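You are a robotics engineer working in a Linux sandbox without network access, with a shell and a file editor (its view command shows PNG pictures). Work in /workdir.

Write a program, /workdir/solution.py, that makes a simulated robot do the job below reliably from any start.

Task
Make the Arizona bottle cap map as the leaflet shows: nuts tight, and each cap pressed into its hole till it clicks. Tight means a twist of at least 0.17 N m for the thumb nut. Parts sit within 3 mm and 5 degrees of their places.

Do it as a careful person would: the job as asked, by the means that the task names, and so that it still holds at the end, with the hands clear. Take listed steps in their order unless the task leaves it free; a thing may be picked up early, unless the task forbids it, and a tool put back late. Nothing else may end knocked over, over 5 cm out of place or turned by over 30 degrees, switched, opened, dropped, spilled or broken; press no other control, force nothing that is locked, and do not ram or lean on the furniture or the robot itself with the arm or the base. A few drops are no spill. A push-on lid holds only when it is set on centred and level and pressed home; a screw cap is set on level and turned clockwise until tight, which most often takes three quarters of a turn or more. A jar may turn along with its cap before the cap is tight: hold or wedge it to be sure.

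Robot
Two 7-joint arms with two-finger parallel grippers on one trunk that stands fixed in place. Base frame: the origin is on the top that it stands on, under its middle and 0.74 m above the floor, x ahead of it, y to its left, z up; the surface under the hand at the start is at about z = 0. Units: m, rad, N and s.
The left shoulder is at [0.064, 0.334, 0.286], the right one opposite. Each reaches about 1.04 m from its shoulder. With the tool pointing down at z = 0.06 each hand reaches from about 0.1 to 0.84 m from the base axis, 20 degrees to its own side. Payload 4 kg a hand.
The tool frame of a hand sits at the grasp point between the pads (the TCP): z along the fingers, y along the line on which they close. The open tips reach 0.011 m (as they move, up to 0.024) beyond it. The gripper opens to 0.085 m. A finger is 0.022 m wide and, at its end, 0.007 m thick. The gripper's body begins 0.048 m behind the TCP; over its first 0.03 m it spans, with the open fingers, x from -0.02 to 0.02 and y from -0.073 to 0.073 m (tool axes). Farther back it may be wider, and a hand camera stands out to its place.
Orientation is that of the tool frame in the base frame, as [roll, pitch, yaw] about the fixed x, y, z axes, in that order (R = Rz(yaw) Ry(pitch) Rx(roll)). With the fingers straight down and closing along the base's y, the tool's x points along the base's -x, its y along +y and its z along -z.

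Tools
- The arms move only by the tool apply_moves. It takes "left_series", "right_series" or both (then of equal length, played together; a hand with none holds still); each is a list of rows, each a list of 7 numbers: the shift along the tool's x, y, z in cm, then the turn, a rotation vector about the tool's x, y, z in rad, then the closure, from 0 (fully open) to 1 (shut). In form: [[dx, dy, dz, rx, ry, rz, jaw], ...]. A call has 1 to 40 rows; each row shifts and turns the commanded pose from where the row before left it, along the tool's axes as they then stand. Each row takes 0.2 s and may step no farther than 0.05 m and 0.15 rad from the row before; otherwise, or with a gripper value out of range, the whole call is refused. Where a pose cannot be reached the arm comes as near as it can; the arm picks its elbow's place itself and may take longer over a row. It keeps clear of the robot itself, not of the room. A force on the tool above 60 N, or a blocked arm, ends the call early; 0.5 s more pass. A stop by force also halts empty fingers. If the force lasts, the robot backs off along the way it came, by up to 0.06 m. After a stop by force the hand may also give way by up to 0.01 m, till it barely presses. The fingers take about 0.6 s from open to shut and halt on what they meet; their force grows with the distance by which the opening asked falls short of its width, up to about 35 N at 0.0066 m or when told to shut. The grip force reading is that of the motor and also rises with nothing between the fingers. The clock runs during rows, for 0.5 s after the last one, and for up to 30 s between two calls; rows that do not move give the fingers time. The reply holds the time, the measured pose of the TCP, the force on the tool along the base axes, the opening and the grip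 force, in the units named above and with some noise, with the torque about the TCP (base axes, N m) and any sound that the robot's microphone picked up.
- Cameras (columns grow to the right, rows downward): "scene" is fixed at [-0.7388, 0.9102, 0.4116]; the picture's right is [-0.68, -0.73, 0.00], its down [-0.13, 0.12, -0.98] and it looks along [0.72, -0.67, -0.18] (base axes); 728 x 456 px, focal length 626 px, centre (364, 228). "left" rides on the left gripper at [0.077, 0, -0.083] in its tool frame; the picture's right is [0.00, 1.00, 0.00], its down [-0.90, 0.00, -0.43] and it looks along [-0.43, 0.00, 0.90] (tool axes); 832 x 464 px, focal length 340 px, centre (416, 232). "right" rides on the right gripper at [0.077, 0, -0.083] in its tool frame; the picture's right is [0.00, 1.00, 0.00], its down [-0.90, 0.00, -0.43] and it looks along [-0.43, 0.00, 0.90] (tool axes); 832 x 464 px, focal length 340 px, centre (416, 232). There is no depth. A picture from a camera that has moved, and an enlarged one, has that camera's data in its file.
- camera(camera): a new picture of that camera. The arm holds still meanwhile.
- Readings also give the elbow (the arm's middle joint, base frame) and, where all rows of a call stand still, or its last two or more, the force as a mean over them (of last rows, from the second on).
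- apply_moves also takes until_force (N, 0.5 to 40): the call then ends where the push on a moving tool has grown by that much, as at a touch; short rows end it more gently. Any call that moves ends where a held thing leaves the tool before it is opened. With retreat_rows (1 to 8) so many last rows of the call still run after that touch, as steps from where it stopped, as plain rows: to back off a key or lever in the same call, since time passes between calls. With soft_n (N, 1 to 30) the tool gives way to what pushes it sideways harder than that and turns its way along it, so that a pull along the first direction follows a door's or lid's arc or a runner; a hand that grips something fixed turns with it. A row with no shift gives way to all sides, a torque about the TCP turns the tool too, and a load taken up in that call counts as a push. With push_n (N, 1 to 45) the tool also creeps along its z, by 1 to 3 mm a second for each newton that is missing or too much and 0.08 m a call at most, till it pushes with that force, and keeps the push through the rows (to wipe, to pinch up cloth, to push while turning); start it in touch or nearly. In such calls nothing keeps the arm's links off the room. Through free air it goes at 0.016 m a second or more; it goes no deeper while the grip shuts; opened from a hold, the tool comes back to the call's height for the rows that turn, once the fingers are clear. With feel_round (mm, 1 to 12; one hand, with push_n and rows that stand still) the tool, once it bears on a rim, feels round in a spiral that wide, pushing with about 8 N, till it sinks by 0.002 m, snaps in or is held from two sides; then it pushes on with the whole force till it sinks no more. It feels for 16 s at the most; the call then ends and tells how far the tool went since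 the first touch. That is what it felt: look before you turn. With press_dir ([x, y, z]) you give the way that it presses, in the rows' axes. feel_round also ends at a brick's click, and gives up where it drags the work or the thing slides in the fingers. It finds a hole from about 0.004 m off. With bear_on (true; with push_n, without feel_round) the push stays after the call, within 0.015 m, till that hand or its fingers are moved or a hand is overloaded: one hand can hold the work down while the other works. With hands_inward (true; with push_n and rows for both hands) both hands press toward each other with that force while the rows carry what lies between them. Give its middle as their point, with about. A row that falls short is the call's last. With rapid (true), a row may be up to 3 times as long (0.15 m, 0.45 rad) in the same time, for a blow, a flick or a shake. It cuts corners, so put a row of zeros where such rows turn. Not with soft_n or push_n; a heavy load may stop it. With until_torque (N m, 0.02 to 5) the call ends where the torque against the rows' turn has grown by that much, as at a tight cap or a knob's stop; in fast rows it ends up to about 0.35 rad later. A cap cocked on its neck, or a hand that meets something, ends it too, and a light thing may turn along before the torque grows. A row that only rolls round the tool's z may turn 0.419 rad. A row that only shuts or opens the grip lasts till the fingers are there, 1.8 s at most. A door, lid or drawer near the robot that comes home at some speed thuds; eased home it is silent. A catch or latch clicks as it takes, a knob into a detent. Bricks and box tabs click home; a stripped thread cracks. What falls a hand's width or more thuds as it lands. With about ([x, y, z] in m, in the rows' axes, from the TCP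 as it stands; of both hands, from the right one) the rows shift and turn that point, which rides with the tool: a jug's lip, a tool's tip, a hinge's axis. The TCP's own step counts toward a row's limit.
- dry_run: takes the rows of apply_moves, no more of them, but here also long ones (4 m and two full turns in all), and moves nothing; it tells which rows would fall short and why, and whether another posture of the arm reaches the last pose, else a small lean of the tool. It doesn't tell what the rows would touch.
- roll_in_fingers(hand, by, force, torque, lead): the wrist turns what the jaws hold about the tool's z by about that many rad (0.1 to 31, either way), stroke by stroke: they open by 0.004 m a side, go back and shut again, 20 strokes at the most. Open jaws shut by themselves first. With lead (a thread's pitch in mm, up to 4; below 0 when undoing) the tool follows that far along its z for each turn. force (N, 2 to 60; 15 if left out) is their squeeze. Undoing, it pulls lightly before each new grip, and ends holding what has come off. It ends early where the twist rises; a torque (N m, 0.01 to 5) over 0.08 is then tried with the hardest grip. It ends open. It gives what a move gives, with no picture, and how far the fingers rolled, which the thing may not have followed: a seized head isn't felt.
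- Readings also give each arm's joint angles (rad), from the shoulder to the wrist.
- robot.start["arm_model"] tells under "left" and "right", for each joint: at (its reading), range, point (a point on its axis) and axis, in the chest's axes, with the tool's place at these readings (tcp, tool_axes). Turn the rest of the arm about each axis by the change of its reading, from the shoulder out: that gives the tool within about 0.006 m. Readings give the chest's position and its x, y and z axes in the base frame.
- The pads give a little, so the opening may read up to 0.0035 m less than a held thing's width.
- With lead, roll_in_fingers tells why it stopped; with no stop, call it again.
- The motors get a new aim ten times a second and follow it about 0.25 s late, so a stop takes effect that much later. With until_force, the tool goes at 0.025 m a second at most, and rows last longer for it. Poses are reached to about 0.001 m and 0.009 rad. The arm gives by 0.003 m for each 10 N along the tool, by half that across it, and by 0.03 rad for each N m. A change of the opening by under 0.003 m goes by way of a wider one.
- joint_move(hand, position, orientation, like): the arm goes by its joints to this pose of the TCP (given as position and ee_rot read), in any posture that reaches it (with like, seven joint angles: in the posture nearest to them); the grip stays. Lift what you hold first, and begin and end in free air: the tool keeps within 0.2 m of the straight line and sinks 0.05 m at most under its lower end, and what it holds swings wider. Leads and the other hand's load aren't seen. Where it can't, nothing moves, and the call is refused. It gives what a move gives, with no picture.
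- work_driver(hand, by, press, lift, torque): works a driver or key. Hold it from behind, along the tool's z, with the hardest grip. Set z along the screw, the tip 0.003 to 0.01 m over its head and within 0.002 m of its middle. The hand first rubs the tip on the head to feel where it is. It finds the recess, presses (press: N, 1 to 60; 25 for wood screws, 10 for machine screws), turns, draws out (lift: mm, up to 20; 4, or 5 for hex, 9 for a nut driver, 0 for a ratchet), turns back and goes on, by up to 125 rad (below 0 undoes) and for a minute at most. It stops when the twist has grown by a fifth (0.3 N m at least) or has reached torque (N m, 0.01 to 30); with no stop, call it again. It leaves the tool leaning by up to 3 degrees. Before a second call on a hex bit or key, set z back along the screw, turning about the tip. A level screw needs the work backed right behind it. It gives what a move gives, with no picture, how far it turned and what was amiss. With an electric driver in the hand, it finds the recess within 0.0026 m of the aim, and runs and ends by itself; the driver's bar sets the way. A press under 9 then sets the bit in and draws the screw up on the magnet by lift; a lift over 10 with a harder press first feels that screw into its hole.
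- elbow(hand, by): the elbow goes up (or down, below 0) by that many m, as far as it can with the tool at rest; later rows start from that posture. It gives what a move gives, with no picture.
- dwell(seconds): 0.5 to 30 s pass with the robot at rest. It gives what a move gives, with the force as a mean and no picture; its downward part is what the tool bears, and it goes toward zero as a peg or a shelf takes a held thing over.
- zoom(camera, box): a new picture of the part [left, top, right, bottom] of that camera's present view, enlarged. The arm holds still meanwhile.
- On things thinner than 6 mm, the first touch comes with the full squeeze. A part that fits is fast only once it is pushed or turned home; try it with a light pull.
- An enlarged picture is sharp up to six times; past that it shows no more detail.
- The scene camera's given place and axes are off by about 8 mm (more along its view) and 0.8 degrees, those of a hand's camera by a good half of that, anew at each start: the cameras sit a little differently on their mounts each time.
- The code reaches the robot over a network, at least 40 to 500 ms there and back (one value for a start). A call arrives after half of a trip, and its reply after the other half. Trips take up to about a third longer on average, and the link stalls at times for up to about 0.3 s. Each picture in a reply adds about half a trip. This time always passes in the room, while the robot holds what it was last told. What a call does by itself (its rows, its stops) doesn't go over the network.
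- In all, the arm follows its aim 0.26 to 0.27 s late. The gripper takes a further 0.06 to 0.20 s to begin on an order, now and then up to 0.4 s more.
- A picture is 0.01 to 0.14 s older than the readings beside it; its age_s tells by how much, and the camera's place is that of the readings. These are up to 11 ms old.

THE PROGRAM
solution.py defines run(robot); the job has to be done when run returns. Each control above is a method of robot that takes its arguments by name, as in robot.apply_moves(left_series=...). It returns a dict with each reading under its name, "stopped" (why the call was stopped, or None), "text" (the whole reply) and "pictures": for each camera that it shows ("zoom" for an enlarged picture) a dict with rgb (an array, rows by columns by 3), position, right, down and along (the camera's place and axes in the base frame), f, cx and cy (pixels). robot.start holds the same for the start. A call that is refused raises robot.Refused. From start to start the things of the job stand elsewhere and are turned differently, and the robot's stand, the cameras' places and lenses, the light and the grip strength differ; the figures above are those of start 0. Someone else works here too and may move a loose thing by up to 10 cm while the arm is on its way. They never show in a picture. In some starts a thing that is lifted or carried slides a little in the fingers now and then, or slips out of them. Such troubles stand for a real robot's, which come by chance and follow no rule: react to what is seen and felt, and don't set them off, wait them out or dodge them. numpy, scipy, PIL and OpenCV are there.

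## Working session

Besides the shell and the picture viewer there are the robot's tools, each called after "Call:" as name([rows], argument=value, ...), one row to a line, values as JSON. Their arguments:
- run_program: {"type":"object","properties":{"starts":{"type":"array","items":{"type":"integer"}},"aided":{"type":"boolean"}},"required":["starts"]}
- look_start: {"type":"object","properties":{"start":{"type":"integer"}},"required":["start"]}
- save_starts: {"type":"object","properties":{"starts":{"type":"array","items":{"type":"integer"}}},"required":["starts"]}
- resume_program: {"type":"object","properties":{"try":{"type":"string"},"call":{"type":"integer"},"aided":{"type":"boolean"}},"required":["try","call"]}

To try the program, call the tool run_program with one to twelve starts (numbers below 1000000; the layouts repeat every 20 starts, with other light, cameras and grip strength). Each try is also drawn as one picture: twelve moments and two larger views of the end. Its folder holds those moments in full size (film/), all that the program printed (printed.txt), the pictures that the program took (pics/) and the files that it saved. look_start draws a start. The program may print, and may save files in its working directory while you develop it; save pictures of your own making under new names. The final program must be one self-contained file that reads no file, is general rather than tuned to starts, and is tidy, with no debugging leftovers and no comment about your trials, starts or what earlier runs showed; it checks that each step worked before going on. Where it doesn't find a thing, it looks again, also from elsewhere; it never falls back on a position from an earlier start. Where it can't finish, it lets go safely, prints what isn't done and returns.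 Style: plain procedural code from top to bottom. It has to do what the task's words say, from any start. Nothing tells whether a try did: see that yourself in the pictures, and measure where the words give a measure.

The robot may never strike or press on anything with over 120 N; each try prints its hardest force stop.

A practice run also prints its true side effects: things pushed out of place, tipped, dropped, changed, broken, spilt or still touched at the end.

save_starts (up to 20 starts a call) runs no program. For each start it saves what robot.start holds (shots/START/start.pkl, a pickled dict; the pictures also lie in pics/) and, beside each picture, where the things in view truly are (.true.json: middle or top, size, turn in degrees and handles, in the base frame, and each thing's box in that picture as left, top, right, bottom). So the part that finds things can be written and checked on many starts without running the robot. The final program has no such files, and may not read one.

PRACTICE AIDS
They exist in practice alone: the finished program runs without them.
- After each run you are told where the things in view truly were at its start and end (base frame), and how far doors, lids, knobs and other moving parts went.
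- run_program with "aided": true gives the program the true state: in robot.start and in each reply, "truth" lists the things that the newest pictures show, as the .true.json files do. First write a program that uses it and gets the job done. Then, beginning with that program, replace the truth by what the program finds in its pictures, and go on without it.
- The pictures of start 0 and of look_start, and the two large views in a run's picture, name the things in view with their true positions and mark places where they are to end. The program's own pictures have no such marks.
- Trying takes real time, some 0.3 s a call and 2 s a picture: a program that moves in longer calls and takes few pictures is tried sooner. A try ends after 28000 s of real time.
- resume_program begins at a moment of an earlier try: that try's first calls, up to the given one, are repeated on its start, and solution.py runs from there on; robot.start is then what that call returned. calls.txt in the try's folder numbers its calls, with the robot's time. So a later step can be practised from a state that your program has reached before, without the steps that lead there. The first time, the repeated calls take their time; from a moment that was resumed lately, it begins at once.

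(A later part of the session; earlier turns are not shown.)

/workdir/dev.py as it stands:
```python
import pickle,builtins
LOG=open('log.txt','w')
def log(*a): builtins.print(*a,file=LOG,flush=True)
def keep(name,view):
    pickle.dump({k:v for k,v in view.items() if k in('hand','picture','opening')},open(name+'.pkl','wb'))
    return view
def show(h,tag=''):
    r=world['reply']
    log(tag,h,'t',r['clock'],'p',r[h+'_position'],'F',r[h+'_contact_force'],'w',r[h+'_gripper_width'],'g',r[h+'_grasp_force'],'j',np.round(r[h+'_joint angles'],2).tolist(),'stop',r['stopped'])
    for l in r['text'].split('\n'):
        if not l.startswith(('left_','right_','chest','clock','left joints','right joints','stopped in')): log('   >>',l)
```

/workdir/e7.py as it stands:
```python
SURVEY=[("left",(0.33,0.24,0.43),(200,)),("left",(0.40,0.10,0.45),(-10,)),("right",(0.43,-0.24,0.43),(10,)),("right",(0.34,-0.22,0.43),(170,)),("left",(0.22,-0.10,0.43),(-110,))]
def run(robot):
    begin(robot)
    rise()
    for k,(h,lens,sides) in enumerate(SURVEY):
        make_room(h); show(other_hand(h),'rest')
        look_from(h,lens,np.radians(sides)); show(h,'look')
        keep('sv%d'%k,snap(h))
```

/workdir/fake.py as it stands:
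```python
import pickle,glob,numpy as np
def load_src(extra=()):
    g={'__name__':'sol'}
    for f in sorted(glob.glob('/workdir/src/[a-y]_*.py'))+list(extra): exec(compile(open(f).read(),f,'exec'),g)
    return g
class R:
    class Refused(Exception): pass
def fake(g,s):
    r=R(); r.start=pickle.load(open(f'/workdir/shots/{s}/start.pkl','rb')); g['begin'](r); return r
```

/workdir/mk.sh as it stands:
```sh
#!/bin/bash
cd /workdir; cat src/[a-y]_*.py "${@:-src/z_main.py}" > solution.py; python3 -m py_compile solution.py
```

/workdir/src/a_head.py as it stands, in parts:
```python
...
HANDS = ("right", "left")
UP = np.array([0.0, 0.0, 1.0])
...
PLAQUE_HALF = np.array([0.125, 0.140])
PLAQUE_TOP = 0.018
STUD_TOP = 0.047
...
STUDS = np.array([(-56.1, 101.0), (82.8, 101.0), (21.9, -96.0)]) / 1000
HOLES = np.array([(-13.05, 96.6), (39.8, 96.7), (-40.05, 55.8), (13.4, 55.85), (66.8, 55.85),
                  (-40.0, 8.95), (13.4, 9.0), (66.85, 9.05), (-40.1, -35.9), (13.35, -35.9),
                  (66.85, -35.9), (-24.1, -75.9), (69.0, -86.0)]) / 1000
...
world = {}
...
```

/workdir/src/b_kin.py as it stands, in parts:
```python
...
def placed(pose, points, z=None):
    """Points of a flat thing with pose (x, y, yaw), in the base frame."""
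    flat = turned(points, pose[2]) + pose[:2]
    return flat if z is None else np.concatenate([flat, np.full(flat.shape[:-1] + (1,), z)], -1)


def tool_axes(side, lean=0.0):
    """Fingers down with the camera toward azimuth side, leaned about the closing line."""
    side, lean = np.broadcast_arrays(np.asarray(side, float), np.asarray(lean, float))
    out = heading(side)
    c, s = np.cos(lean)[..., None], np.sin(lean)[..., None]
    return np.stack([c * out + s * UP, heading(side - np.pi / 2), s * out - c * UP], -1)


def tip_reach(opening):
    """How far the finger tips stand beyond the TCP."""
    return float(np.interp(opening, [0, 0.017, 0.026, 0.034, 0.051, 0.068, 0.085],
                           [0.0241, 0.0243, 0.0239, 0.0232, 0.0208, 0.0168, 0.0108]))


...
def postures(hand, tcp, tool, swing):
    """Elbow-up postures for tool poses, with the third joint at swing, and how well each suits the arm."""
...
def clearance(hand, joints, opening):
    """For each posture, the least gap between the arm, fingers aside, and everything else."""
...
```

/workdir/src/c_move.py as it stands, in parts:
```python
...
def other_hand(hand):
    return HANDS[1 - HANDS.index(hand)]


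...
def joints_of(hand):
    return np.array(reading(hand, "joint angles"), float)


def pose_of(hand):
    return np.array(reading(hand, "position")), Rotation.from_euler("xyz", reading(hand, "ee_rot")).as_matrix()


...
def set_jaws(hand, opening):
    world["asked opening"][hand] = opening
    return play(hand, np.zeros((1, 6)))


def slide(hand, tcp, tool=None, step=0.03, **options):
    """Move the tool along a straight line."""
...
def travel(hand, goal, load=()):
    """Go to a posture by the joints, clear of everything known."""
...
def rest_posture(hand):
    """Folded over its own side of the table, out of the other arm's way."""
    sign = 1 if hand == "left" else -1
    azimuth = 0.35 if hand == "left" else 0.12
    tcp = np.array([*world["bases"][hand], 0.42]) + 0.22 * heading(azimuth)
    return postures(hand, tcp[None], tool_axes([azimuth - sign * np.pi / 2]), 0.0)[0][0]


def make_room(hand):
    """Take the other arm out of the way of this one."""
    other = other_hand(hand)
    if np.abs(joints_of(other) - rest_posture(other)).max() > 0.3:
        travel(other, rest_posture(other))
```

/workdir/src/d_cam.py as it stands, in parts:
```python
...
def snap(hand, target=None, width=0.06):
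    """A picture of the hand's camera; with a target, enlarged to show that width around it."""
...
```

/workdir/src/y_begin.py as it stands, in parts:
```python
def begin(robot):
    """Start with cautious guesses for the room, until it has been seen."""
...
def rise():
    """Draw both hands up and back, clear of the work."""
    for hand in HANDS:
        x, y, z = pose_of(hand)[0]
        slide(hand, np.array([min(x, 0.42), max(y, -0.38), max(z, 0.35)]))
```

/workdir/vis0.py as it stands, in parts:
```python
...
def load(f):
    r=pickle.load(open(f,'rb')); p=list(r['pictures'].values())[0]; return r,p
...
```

```bash
cd /workdir && cat > data.py <<'E'
from fake import *
import json,cv2
np.set_printoptions(precision=4,suppress=True,linewidth=170)
def rdir(s): return f'/workdir/runs/{"010" if s<10 else "011"}_start{s}'
def views(g,s,d=None,pat='sv*.pkl'):
    return [g['as_view'](**pickle.load(open(f,'rb'))) for f in sorted(glob.glob((d or rdir(s))+'/'+pat))]
def truth(s):
    seen={}
    for f in glob.glob(f'/workdir/shots/{s}/pics/*.true.json'):
        for t in json.load(open(f))['things']: seen[(t['name'],tuple(t['centre']))]=t
    T=list(seen.values())
    extra={0:[(0.052,-0.069,0.006),(0.065,-0.139,0.006)],16:[(0.215,-0.274,0.006)]}.get(s,[])
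    return T+[dict(name='spacer',centre=list(c),yaw=0,tilt=0) for c in extra]
def save(name,im): cv2.imwrite('/workdir/v/'+name,np.clip(im,0,255).astype(np.uint8)[...,::-1] if im.ndim==3 else np.clip(im,0,255).astype(np.uint8))
def grid(ims,cols):
    H=max(i.shape[0] for i in ims);W=max(i.shape[1] for i in ims)
    ims=[np.pad(i if i.ndim==3 else np.dstack([i]*3),((0,H-i.shape[0]+2),(0,W-i.shape[1]+2),(0,0))) for i in ims]
    while len(ims)%cols: ims.append(np.zeros_like(ims[0]))
    return np.vstack([np.hstack(ims[i:i+cols]) for i in range(0,len(ims),cols)])
E
python3 - <<'E'
from data import *
g=load_src();fake(g,0)
V=views(g,0)
save('a.png',grid([v['rgb'] for v in V]+[g['world']['robot'].start['pictures']['scene']['rgb']],2))
E
```

```text
(no output)
```

View /workdir/v/a.png

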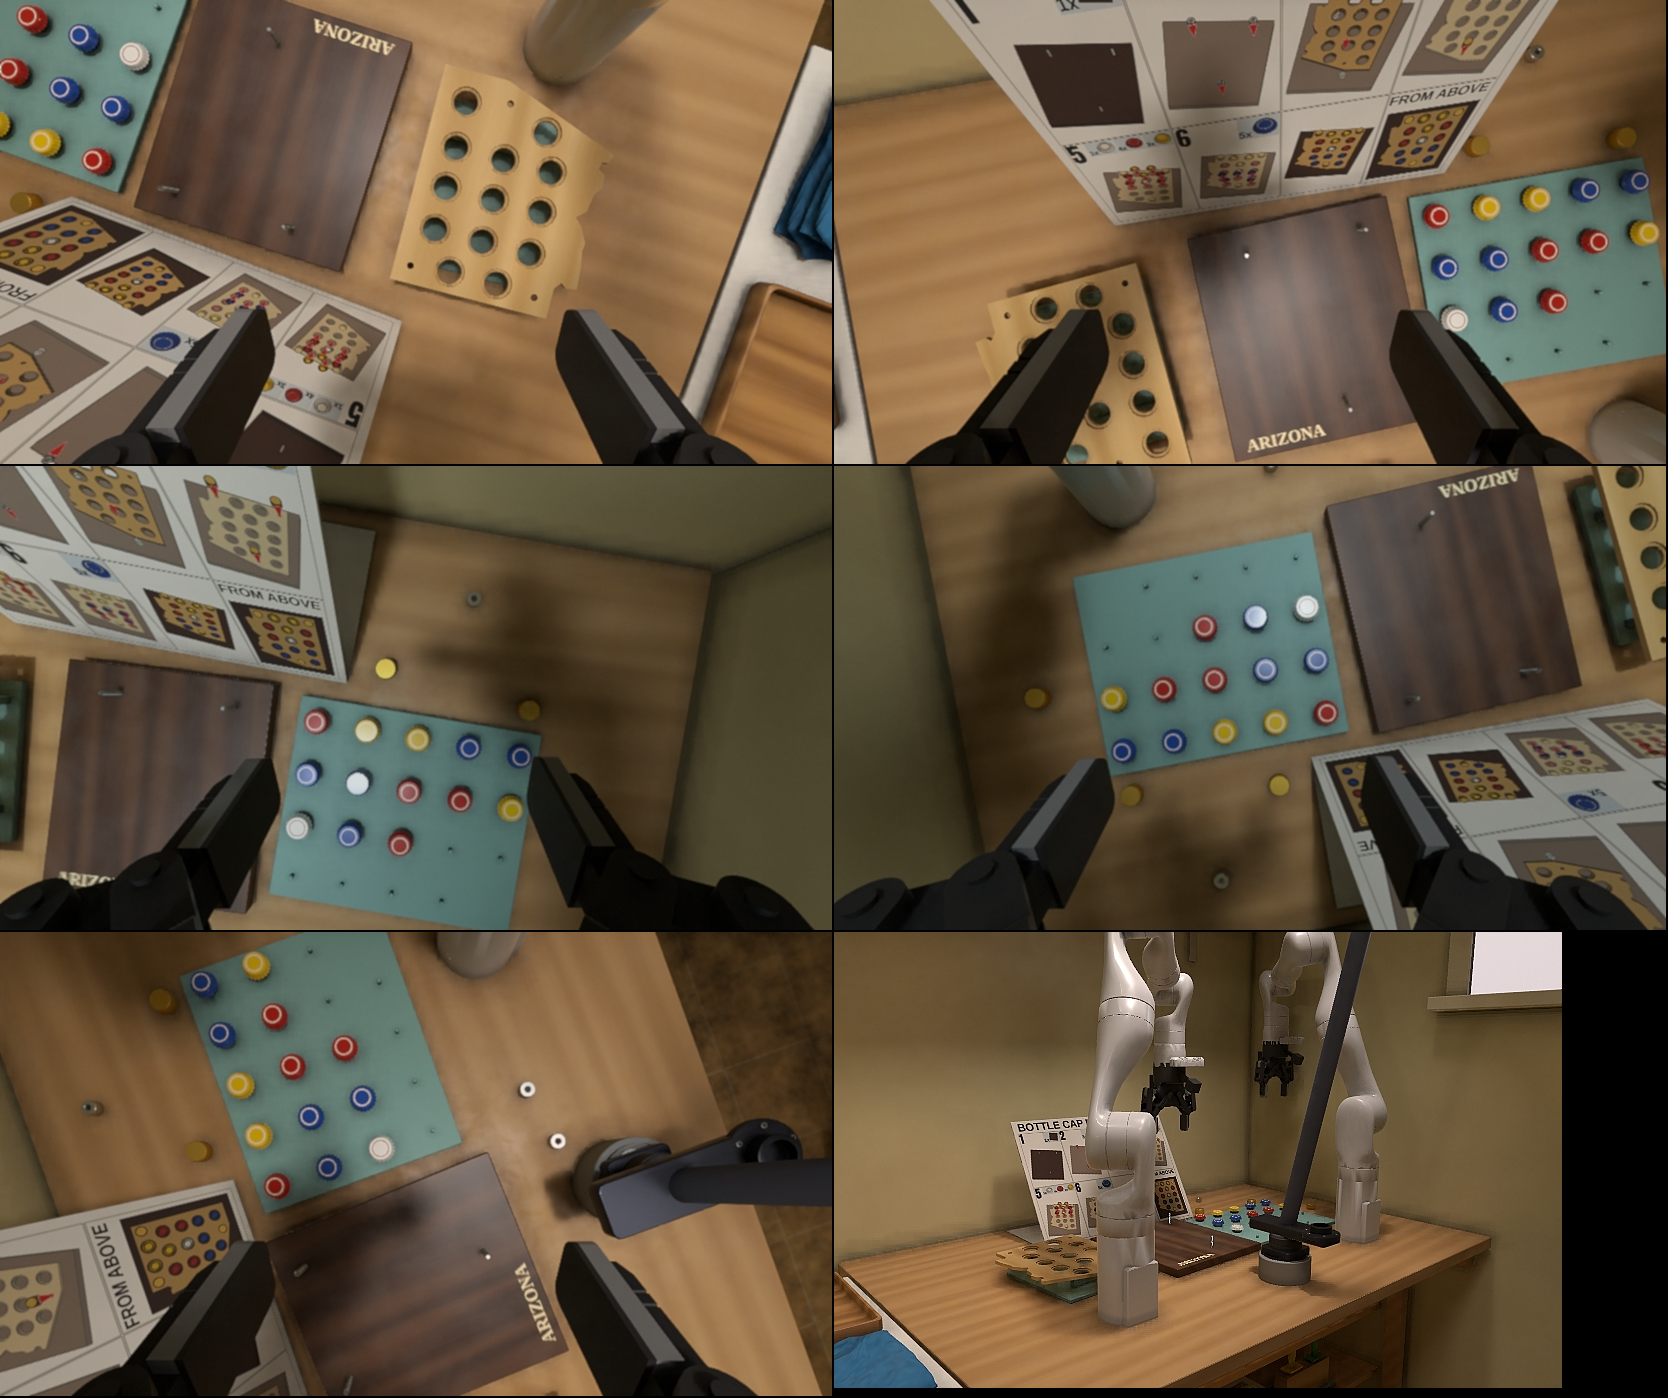

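```bash
cd /workdir && python3 - <<'E'
from data import *
g=load_src()
ims=[]
for s in range(20):
    fake(g,s);V=views(g,s); ims.append(cv2.resize(V[2]['rgb'],None,fx=0.55,fy=0.55,interpolation=cv2.INTER_AREA))
save('a.png',grid(ims,4))
E
```

```text
(no output)
```

View /workdir/v/a.png

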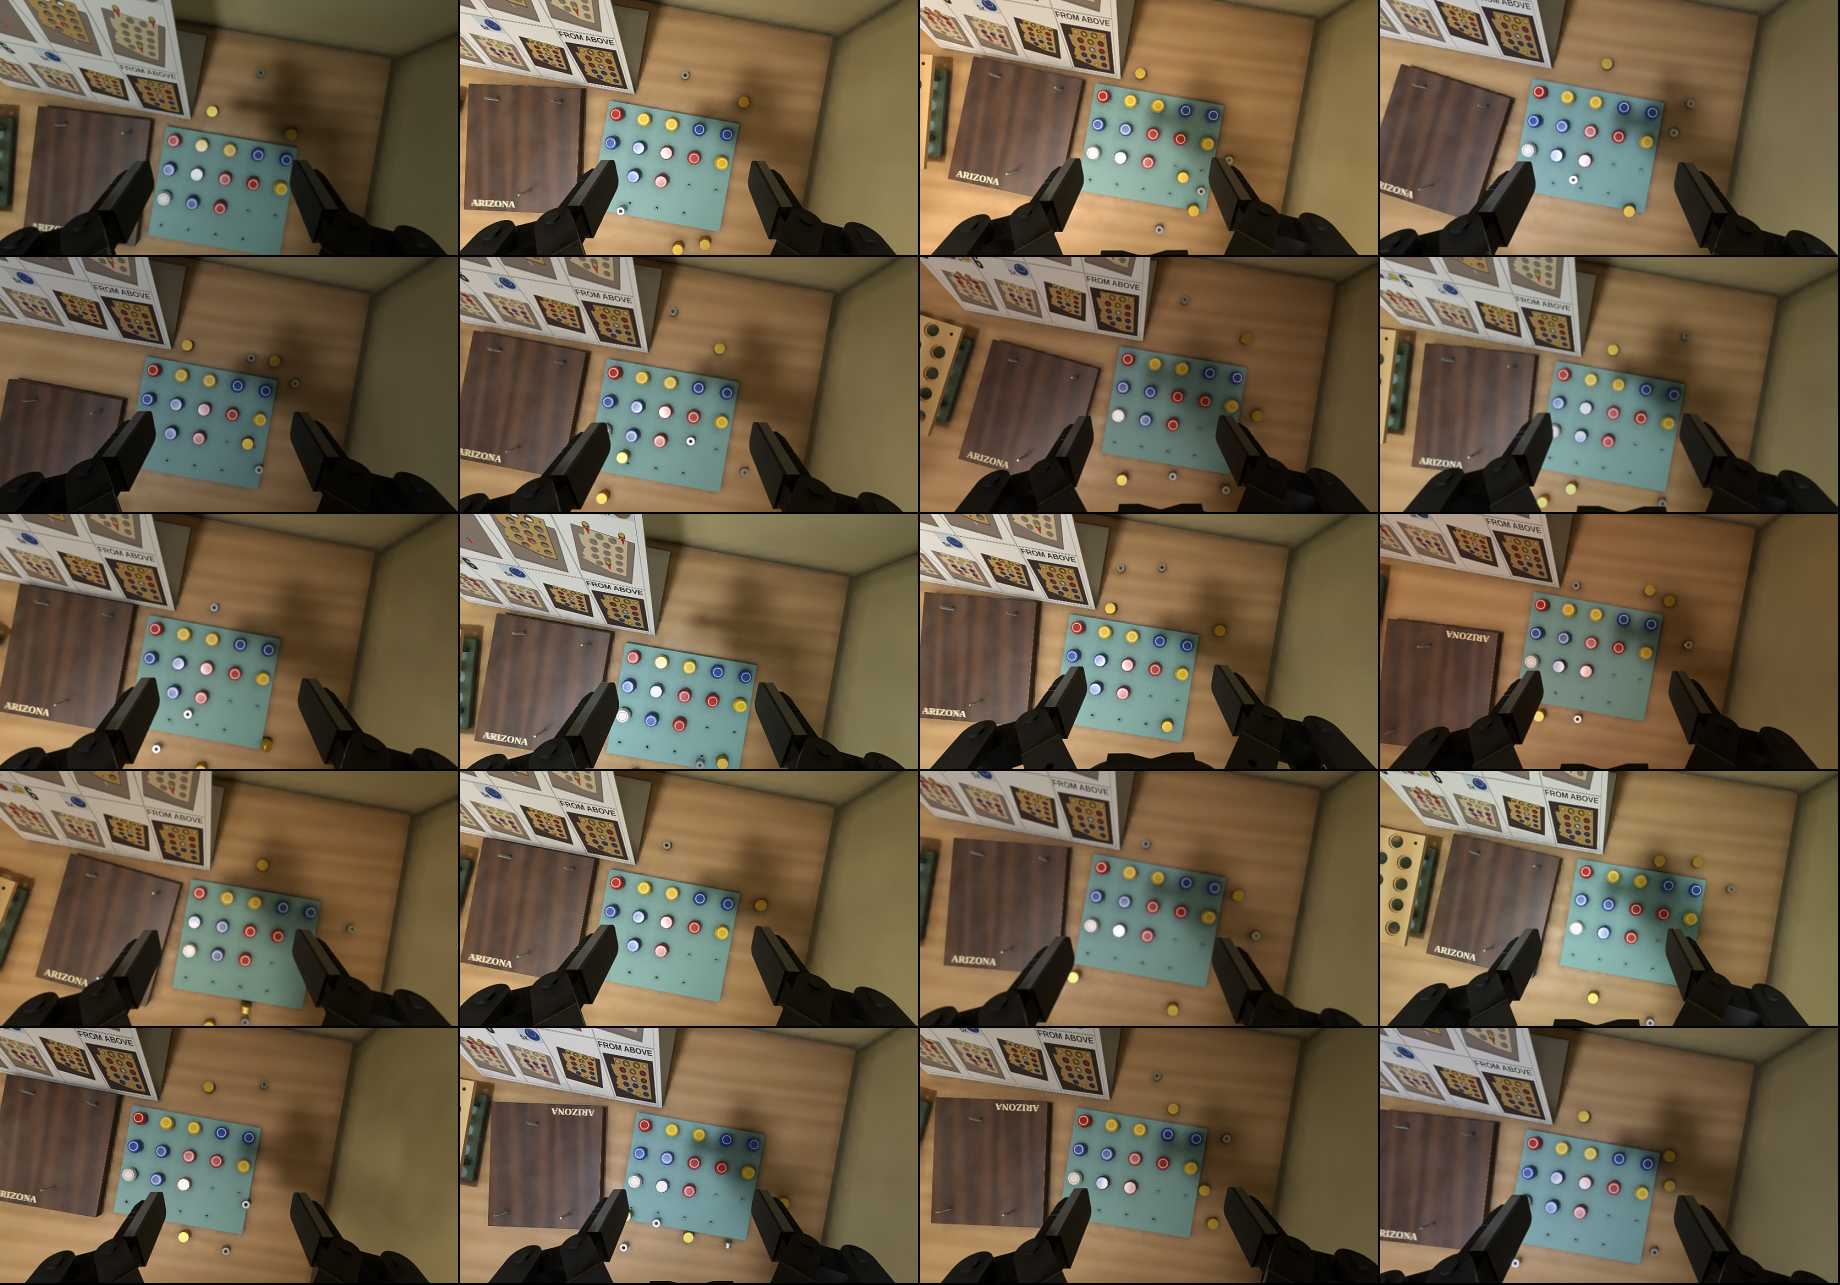

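```bash
cd /workdir && cat >> data.py <<'E'
def ortho(g,v,x0,x1,y0,y1,res,z):
    X,Y=np.meshgrid(np.arange(x1,x0,-res),np.arange(y1,y0,-res),indexing='ij')
    uv=(g['project'](v,np.stack([X,Y,np.full_like(X,z)],-1))-0.5).astype(np.float32)
    return cv2.remap(v['rgb'],uv[...,0],uv[...,1],cv2.INTER_LINEAR)
E
python3 - <<'E'
from data import *
g=load_src();fake(g,5)
V=views(g,5)
ims=[]
for v in V:
    im=ortho(g,v,-0.1,0.8,-0.7,0.7,0.002,0.0)
    for x in np.arange(-0.1,0.8,0.1): cv2.line(im,(0,int(round((0.8-x)/0.002))),(8,int(round((0.8-x)/0.002))),(0,255,0))
    ims.append(im)
save('a.png',grid(ims,2))
for t in truth(5): 
    if 'cap' not in t['name'] or 'white' in t['name']: print({k:v for k,v in t.items() if k!='box'})
E
```

```text
{'name': 'map plaque', 'centre': [0.325, 0.113, 0.024], 'size': [0.25, 0.28, 0.047], 'yaw': -91.0, 'tilt': 0, 'foot_top_z': [0.0, 0.047]}
{'name': 'plywood state cutout', 'centre': [0.329, 0.378, 0.041], 'size': [0.202, 0.24, 0.006], 'yaw': -85.0, 'tilt': 0, 'foot_top_z': [0.038, 0.044]}
{'name': 'spacer', 'centre': [0.262, -0.401, 0.006], 'size': [0.018, 0.018, 0.012], 'yaw': -81.0, 'tilt': 0, 'foot_top_z': [0.0, 0.012]}
{'name': 'spacer', 'centre': [0.313, -0.27, 0.016], 'size': [0.018, 0.018, 0.012], 'yaw': 101.0, 'tilt': 0, 'foot_top_z': [0.01, 0.022]}
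{'name': 'spacer', 'centre': [0.586, -0.182, 0.006], 'size': [0.018, 0.018, 0.012], 'yaw': -130.0, 'tilt': 0, 'foot_top_z': [0.0, 0.012]}
{'name': 'thumb nut', 'centre': [0.253, -0.132, 0.018], 'size': [0.025, 0.025, 0.015], 'yaw': 137.0, 'tilt': 0, 'foot_top_z': [0.01, 0.025]}
{'name': 'thumb nut', 'centre': [0.153, -0.101, 0.008], 'size': [0.025, 0.025, 0.015], 'yaw': -142.0, 'tilt': 0, 'foot_top_z': [0.0, 0.015]}
{'name': 'thumb nut', 'centre': [0.522, -0.298, 0.008], 'size': [0.025, 0.025, 0.015], 'yaw': 142.0, 'tilt': 0, 'foot_top_z': [0.0, 0.015]}
{'name': 'white bottle cap', 'centre': [0.301, -0.081, 0.021], 'size': [0.032, 0.03, 0.006], 'yaw': 0.0, 'tilt': 0, 'foot_top_z': [0.018, 0.024]}
```

View /workdir/v/a.png

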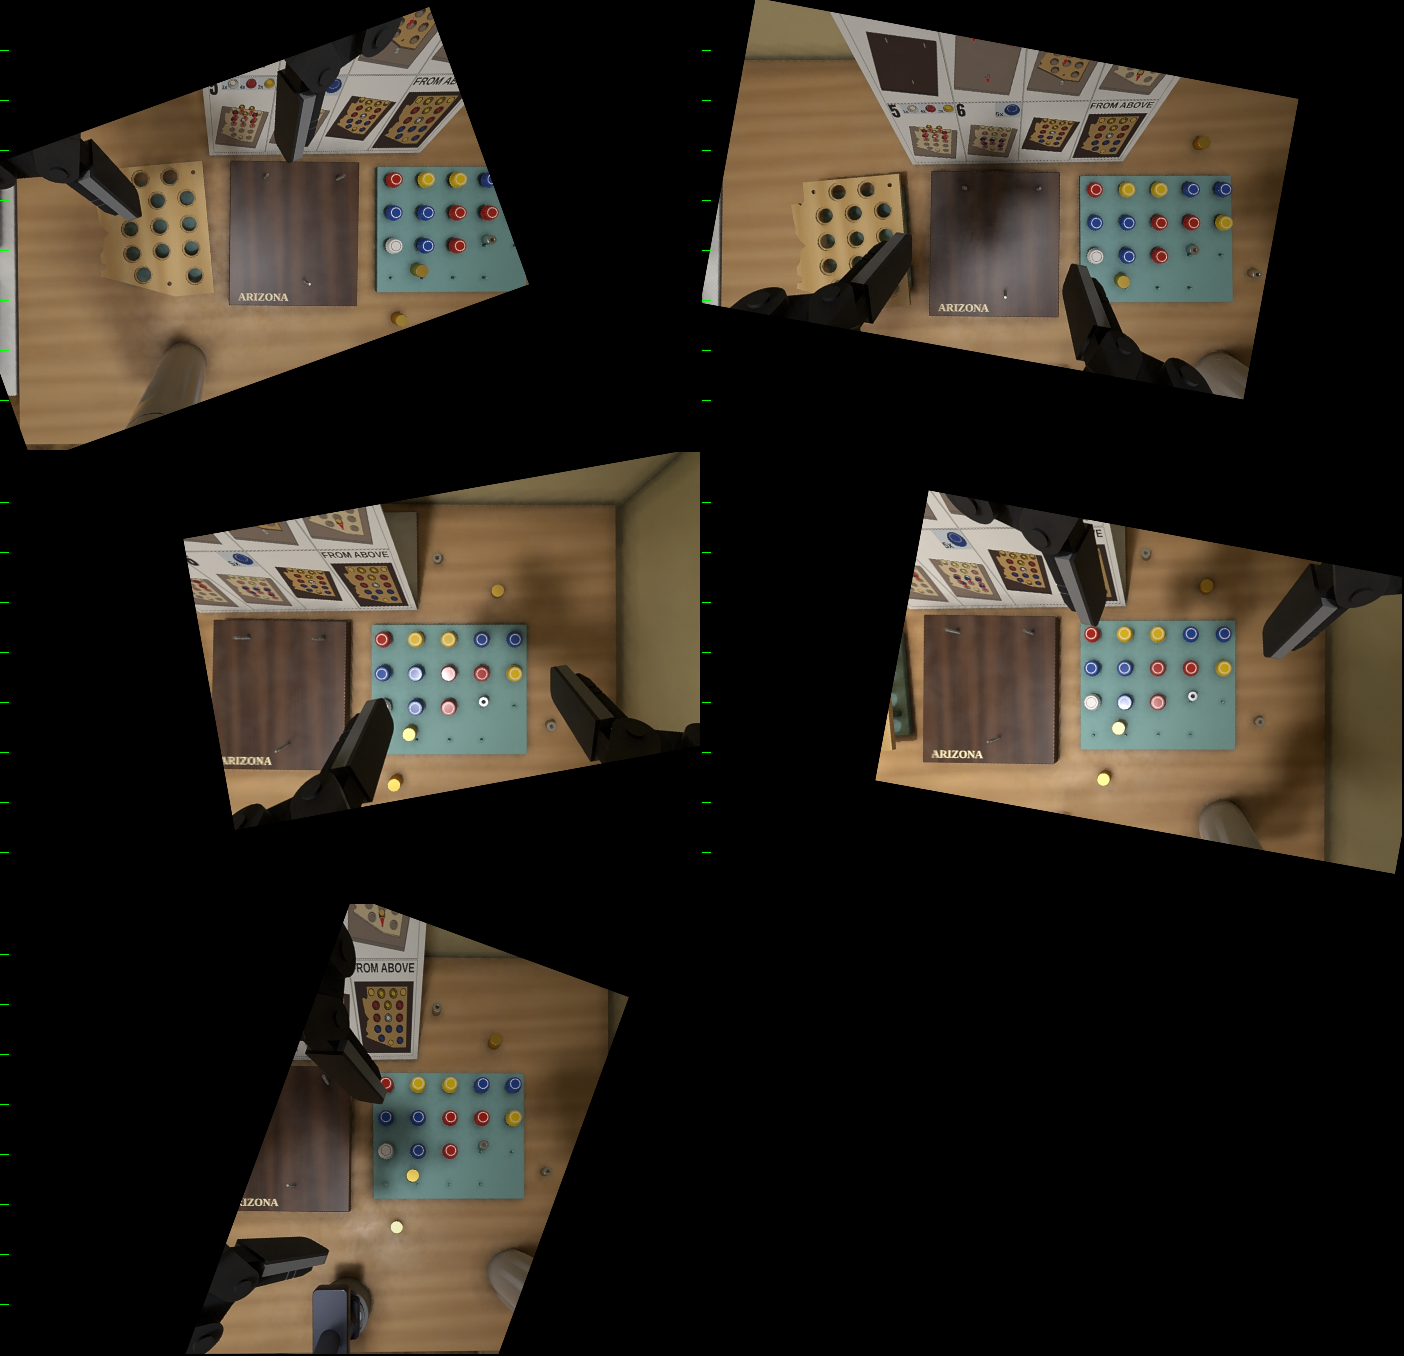

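```bash
cd /workdir && cat > e8lib.py <<'E'
def setup5(robot):
    begin(robot)
    world.update({"back wall":0.685,"side wall":-0.525,"leaflet":(np.array([0.483,0.073,0]),0.215)})
    world["blocks"]={"plaque":(np.array([0.325,0.113,np.radians(-91)]),PLAQUE_HALF,0.018),"tray":(np.array([0.333,-0.205,0]),np.array([0.123,0.15]),0.01),"cutout":(np.array([0.329,0.378,np.radians(-85)]),np.array([0.101,0.12]),0.044)}
STUD5=np.array([(0.4323,0.1693),(0.4305,0.0303),(0.2345,0.0938)])
def settle(hand,tcp,tool):
    slide(hand,tcp,tool)
    for _ in range(3):
        at,axes=pose_of(hand)
        if np.linalg.norm(at-tcp)<0.0004 and Rotation.from_matrix(axes.T@tool).magnitude()<0.005: break
        slide(hand,tcp,tool)
def best(hand,tcp,opening,sides=None):
    sides=np.arange(24)*np.pi/12 if sides is None else np.array(sides)
    T=tool_axes(sides);cost=np.zeros(len(T))
    for dz in (0,0.09):
        q,a=postures(hand,np.tile(tcp+dz*UP,(len(T),1)),T,0.0)
        o=world["reply"];oh=other_hand(hand)
        world["reply"]=dict(o,**{oh+"_joint angles":rest_posture(oh)})
        c=clearance(hand,q,opening); world["reply"]=o
        cost+=a+np.where(c<0.005,np.inf,0)+10*np.maximum(0,0.03-c)
    cost+=0.2*np.abs(q[:,6]-joints_of(hand)[6])
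    i=cost.argmin(); return cost[i],q[i],T[i]
def pick(xy,tipz,opening,to,grip=0.0):
    tcp=np.array([*xy,tipz+0.024])
    c={h:best(h,tcp,opening)[0]+best(h,to,opening)[0] for h in HANDS}
    h=min(c,key=c.get); log('pick',xy,c)
    make_room(h)
    _,q,T=best(h,tcp,opening)
    set_jaws(h,opening); travel(h,q); settle(h,tcp+0.025*UP,T); settle(h,tcp,T); show(h,'down')
    set_jaws(h,grip); show(h,'shut')
    slide(h,tcp+0.09*UP,T); show(h,'lifted')
    return h
def held(h,name):
    at,T=pose_of(h); keep(name,snap(h,at+0.02*T[:,2],0.06)); pickle.dump((at,T),open(name+'.pose','wb'))
E
cat > e8.py <<'E'
def run(robot):
    setup5(robot); rise()
    for k,(xy,z0,st) in enumerate([((0.313,-0.27),0.010,1),((0.586,-0.182),0,0),((0.262,-0.401),0,2)]):
        if k==2:
            h='right'; T=tool_axes(np.radians(-15),-0.25)
            make_room(h)
            tcp=np.array([*xy,0.006])-0.0235*T[:,2]
            q,a=postures(h,(tcp+0.09*UP)[None],T[None],0.0); log(q,a)
            set_jaws(h,0.04);travel(h,q[0]);settle(h,tcp,T);set_jaws(h,0);show(h,'shut');slide(h,tcp+0.09*UP,T)
            T=tool_axes(np.radians(70),-0.25); top=np.array([*STUD5[st],STUD_TOP+0.006])-0.0235*T[:,2]
            q,a=postures(h,(top+0.05*UP)[None],T[None],0.0); log(q,a); travel(h,q[0])
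        else:
            top=np.array([*STUD5[st],STUD_TOP+0.003+0.024])
            h=pick(xy,z0+0.003,0.04,top)
            _,q,T=best(h,top-0.029*UP,0.03); travel(h,q)
        held(h,'sp%d'%k)
        settle(h,top+0.004*UP,T); show(h,'over'); held(h,'spo%d'%k)
        slide(h,top-0.033*UP,T,step=0.002,until_force=5); show(h,'on')
        set_jaws(h,0.034); slide(h,pose_of(h)[0]+0.08*UP); held(h,'spd%d'%k)
    h='left'; make_room(h)
    pose=np.array([0.329,0.378,np.radians(-85)])
    mid=HOLES[[5,6]].mean(0)
    tcp=placed(pose,mid,0.044+tip_reach(0.045))
    c,q,T=best(h,tcp,0.045,[pose[2]+np.pi/2,pose[2]-np.pi/2]); log(c,q)
    set_jaws(h,0.044); travel(h,q); settle(h,tcp+0.005*UP,T); held(h,'cu0')
    slide(h,tcp-0.0062*UP,T,step=0.001,until_force=3); show(h,'in')
    set_jaws(h,0.040); show(h,'40')
    slide(h,tcp-0.011*UP,T,step=0.001,until_force=3); show(h,'in2')
    set_jaws(h,0); show(h,'shut'); held(h,'cu1')
    slide(h,tcp+0.04*UP,T,step=0.01); show(h,'up'); keep('cu2',snap(h)); pickle.dump(pose_of(h),open('cu2.pose','wb'))
    s=least_squares(lambda p:(placed(p,STUDS)-STUD5).ravel(),[0.33,0.11,-1.57]); log('map pose',s.x,s.fun)
    T2=Rotation.from_rotvec(UP*(s.x[2]-pose[2])).as_matrix()@T
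    tcp=placed(s.x,mid,STUD_TOP+0.006-0.011+tip_reach(0.04))
    slide(h,tcp+0.04*UP,T2); settle(h,tcp+0.004*UP,T2); show(h,'over'); keep('cu3',snap(h)); pickle.dump(pose_of(h),open('cu3.pose','wb'))
    slide(h,tcp-0.02*UP,T2,step=0.001,until_force=6); show(h,'down'); log('want z',tcp[2]-0.017)
    set_jaws(h,0.042); show(h,'open'); slide(h,pose_of(h)[0]+0.10*UP,step=0.02); show(h,'off'); keep('cu4',snap(h))
E
./mk.sh dev.py e8lib.py e8.py
```

```text
(no output)
```

Call:
run_program(starts=[5], aided=true)

```text
start 5: the program crashed; ended at 60 s after 39 calls; force stops 8, the hardest at 89 N; side effects: none; picture: runs/012_start5/film.png
truly, at the start (base frame, m): map plaque middle [0.325, 0.113, 0.024], turned -91.0 degrees; plywood state cutout middle [0.329, 0.378, 0.041], turned -85.0 degrees; spacer middle [0.262, -0.401, 0.006], turned -81.0 degrees; spacer middle [0.313, -0.27, 0.016], turned 101.0 degrees; spacer middle [0.586, -0.182, 0.006], turned -130.0 degrees; thumb nut middle [0.253, -0.132, 0.018], turned 137.0 degrees; thumb nut middle [0.153, -0.101, 0.008], turned -142.0 degrees; thumb nut middle [0.522, -0.298, 0.008], turned 142.0 degrees; yellow bottle cap middle [0.429, -0.143, 0.021], turned 0.0 degrees; yellow bottle cap middle [0.365, -0.329, 0.021], turned 0.0 degrees; red bottle cap middle [0.429, -0.081, 0.021], turned 0.0 degrees; yellow bottle cap middle [0.429, -0.205, 0.021], turned 0.0 degrees; red bottle cap middle [0.301, -0.205, 0.021], turned 0.0 degrees; red bottle cap middle [0.365, -0.205, 0.021], turned 0.0 degrees; white bottle cap middle [0.301, -0.081, 0.021], turned 0.0 degrees; red bottle cap middle [0.365, -0.267, 0.021], turned 0.0 degrees
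truly, at the end (base frame, m): map plaque middle [0.325, 0.113, 0.024], turned -91.0 degrees; plywood state cutout middle [0.329, 0.378, 0.041], turned -85.0 degrees; spacer middle [0.43, 0.03, 0.026], turned 122.0 degrees; spacer middle [0.586, -0.182, 0.006], turned -130.0 degrees; thumb nut middle [0.253, -0.132, 0.018], turned 137.0 degrees; thumb nut middle [0.153, -0.101, 0.008], turned -142.0 degrees; thumb nut middle [0.522, -0.298, 0.008], turned 142.0 degrees; yellow bottle cap middle [0.429, -0.143, 0.021], turned 0.0 degrees; yellow bottle cap middle [0.365, -0.329, 0.021], turned 0.0 degrees; red bottle cap middle [0.429, -0.081, 0.021], turned 0.0 degrees; yellow bottle cap middle [0.429, -0.205, 0.021], turned 0.0 degrees; red bottle cap middle [0.301, -0.205, 0.021], turned 0.0 degrees; red bottle cap middle [0.365, -0.205, 0.021], turned 0.0 degrees; white bottle cap middle [0.301, -0.081, 0.021], turned 0.0 degrees; red bottle cap middle [0.365, -0.267, 0.021], turned 0.0 degrees; blue bottle cap middle [0.365, -0.143, 0.021], turned 0.0 degrees
Traceback (most recent call last):
  File "solution.py", line 498, in run
    _,q,T=best(h,top-0.029*UP,0.03); travel(h,q)
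                                     ~~~~~~^^^^^
  File "solution.py", line 343, in travel
    for posture in route(hand, goal, load):
                   ~~~~~^^^^^^^^^^^^^^^^^^
  File "solution.py", line 338, in route
    raise Trouble(f"no free way for the {hand} arm")
<run_path>.Trouble: no free way for the right arm
```

```bash
cd /workdir && cut -c1-230 runs/012_start5/log.txt; cut -c1-150 runs/012_start5/calls.txt | tail -32; tail -12 runs/012_start5/printed.txt | cut -c1-200
```

```text
pick (0.313, -0.27) {'right': np.float64(1.3192209162469581), 'left': np.float64(inf)}
down right t 18.9 p [0.3127, -0.27, 0.0364] F [-0.2, 0.6, -0.8] w 0.0402 g 0.0 j [0.21, 0.5, -0.03, 2.45, 0.07, 0.2, 2.58] stop None
shut right t 20.2 p [0.3128, -0.27, 0.0363] F [0.3, -0.3, 0.9] w 0.0172 g 21.3 j [0.21, 0.5, -0.03, 2.45, 0.07, 0.2, 2.58] stop None
lifted right t 21.7 p [0.3127, -0.2696, 0.1281] F [-0.5, -0.2, 0.3] w 0.0172 g 20.7 j [0.18, 0.2, -0.05, 2.35, 0.02, 0.6, 2.63] stop None
over right t 28.9 p [0.4314, 0.0304, 0.0783] F [0.1, -0.3, -0.1] w 0.0172 g 20.7 j [0.77, 0.74, -0.0, 1.56, 0.0, 0.84, 2.62] stop None
on right t 33.6 p [0.4306, 0.0302, 0.0463] F [-0.3, 0.1, 0.5] w 0.0172 g 21.0 j [0.76, 0.79, -0.01, 1.58, 0.01, 0.77, 2.62] stop stopped in row 19 (right hand): the force on the tool changed by as much as was asked; the commanded 
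pick (0.586, -0.182) {'right': np.float64(inf), 'left': np.float64(inf)}
down right t 57.6 p [0.58, -0.1788, 0.1126] F [-1.3, -1.7, 2.4] w 0.0398 g 0.1 j [0.17, 0.67, -0.09, 1.59, -0.07, 0.76, -0.12] stop stopped in row 3 (right hand): the force on the tool passed its limit at 68 N (the readings are fr
   >> stops so far: 8, the hardest at 89 N
shut right t 59.1 p [0.5801, -0.1791, 0.112] F [0.5, 0.9, -0.2] w 0.0002 g 16.1 j [0.19, 0.67, -0.07, 1.59, -0.05, 0.76, -0.14] stop None
   >> stops so far: 8, the hardest at 89 N
lifted right t 60.3 p [0.586, -0.1819, 0.1182] F [-0.1, -0.6, 0.2] w 0.0002 g 16.2 j [0.27, 0.74, 0.0, 1.41, -0.01, 1.0, -0.26] stop None
   >> stops so far: 8, the hardest at 89 N
8 14.4 s apply_moves
9 15.3 s apply_moves
10 16.2 s apply_moves
11 17.1 s apply_moves
12 18.0 s apply_moves
13 18.9 s apply_moves
14 20.2 s apply_moves
15 21.7 s apply_moves
16 24.7 s joint_move
17 24.9 s zoom
18 26.2 s apply_moves
19 27.1 s apply_moves
20 28.0 s apply_moves
21 28.9 s apply_moves
22 29.1 s zoom
23 33.6 s apply_moves
24 34.8 s apply_moves
25 36.2 s apply_moves
26 36.4 s zoom
27 37.7 s apply_moves
28 44.7 s joint_move
29 48.2 s joint_move
30 49.3 s apply_moves
31 50.5 s apply_moves
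32 51.7 s apply_moves
33 53.0 s apply_moves
34 54.2 s apply_moves
35 55.4 s apply_moves
36 56.5 s apply_moves
37 57.6 s apply_moves
38 59.1 s apply_moves
39 60.3 s apply_moves
  File "<frozen runpy>", line 88, in _run_code
  File "solution.py", line 498, in run
    _,q,T=best(h,top-0.029*UP,0.03); travel(h,q)
                                     ~~~~~~^^^^^
  File "solution.py", line 343, in travel
    for posture in route(hand, goal, load):
                   ~~~~~^^^^^^^^^^^^^^^^^^
  File "solution.py", line 338, in route
    raise Trouble(f"no free way for the {hand} arm")
<run_path>.Trouble: no free way for the right arm
```

View /workdir/runs/012_start5/film.png

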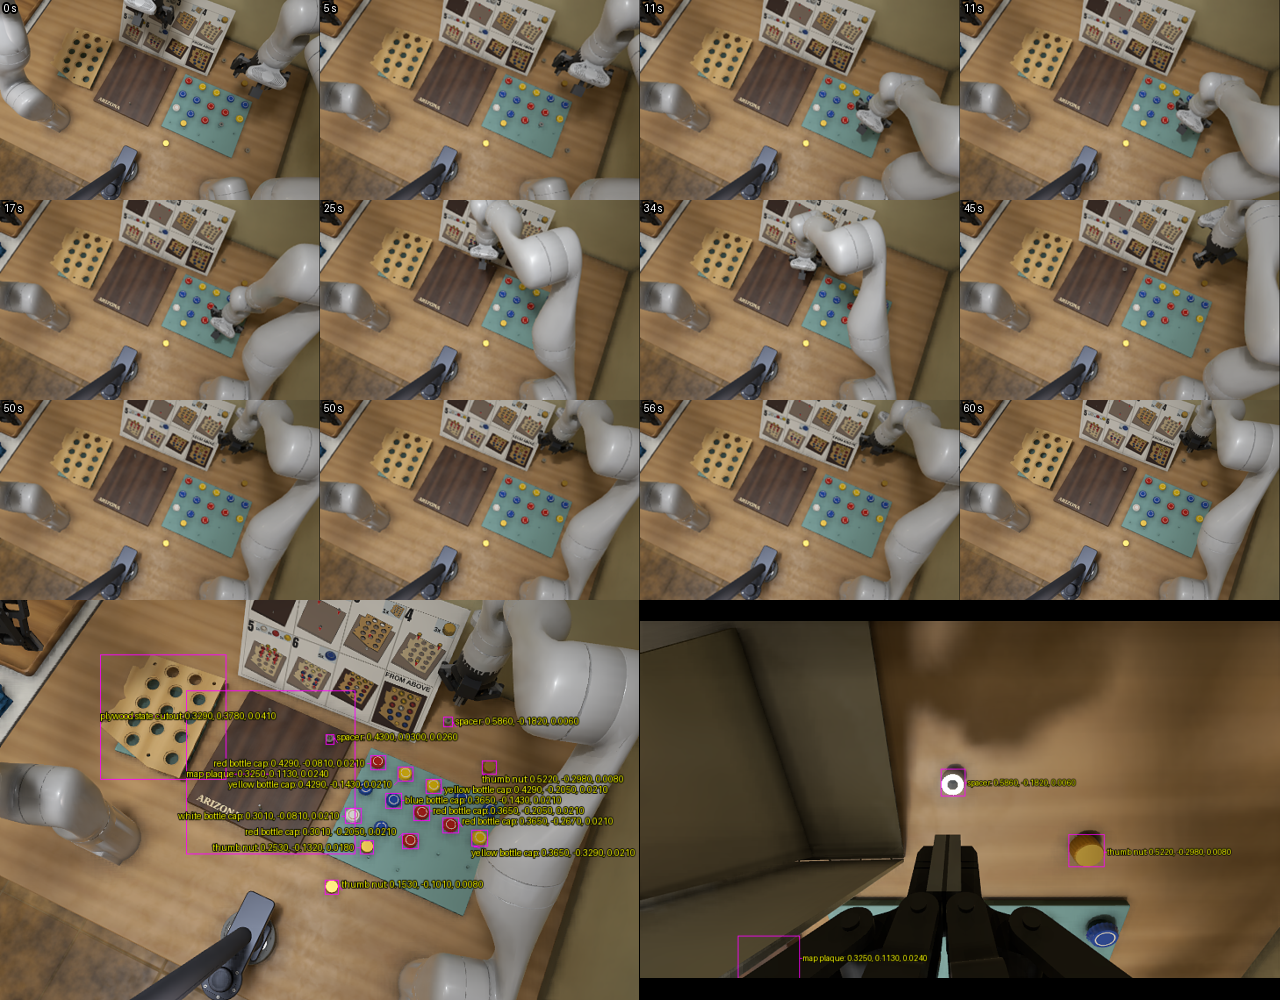

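```bash
cd /workdir && sed -i 's/^PLAQUE_TOP = 0.018/PLAQUE_TOP = 0.020/' src/a_head.py && python3 - <<'E'
from data import *
g=load_src();r=fake(g,5)
print(r.start['arm_model']['right']['range'])
for h in ('right','left'):
    print(h,g['rest_posture'](h))
    for rad,z in((0.22,0.42),(0.2,0.52),(0.2,0.6),(0.12,0.58)):
        sign = 1 if h == "left" else -1
        az = 0.35 if h == "left" else 0.12
        tcp = np.array([*g['world']["bases"][h], z]) + rad * g['heading'](az)
        q,a=g['postures'](h, tcp[None], g['tool_axes']([az - sign * np.pi / 2]), 0.0)
        print(rad,z,q[0],a,g['forward'](h,q)[0][0,3])
E
```

```text
[[-3.05433, 3.05433], [-2.19911, 2.19911], [-3.05433, 3.05433], [0.03491, 2.53073], [-3.05433, 3.05433], [-2.04204, 2.04204], [-3.05433, 3.05433]]
right [ 0.1121 -0.2221  0.      1.6869  0.0001  1.6768  1.5786]
0.22 0.42 [ 0.1121 -0.2221  0.      1.6869  0.0001  1.6768  1.5786] [0.] [-0.0315 -0.3453  0.6962]
0.2 0.52 [ 0.1113 -0.2047  0.      1.3432  0.0001  2.0031  1.5793] [inf] [-0.0244 -0.3444  0.6978]
0.2 0.6 [ 0.1113 -0.092   0.      0.9537  0.0001  2.2799  1.5793] [inf] [ 0.0222 -0.3392  0.7048]
0.12 0.58 [ 0.1056 -0.2937  0.      1.171   0.0001  2.2643  1.5851] [inf] [-0.0606 -0.3478  0.6885]
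left [-0.3544 -0.2223  0.      1.6871  0.0001  1.6769  1.5752]
0.22 0.42 [-0.3544 -0.2223  0.      1.6871  0.0001  1.6769  1.5752] [0.] [-0.0289  0.3033  0.6963]
0.2 0.52 [-0.3549 -0.2049  0.      1.3434  0.0001  2.0032  1.5757] [inf] [-0.0222  0.3057  0.6978]
0.2 0.6 [-0.3548 -0.0923  0.      0.954   0.0001  2.28    1.5757] [inf] [0.0217 0.322  0.7048]
0.12 0.58 [-0.3581 -0.294   0.      1.1712  0.0001  2.2644  1.579 ] [inf] [-0.0561  0.2927  0.6886]
```

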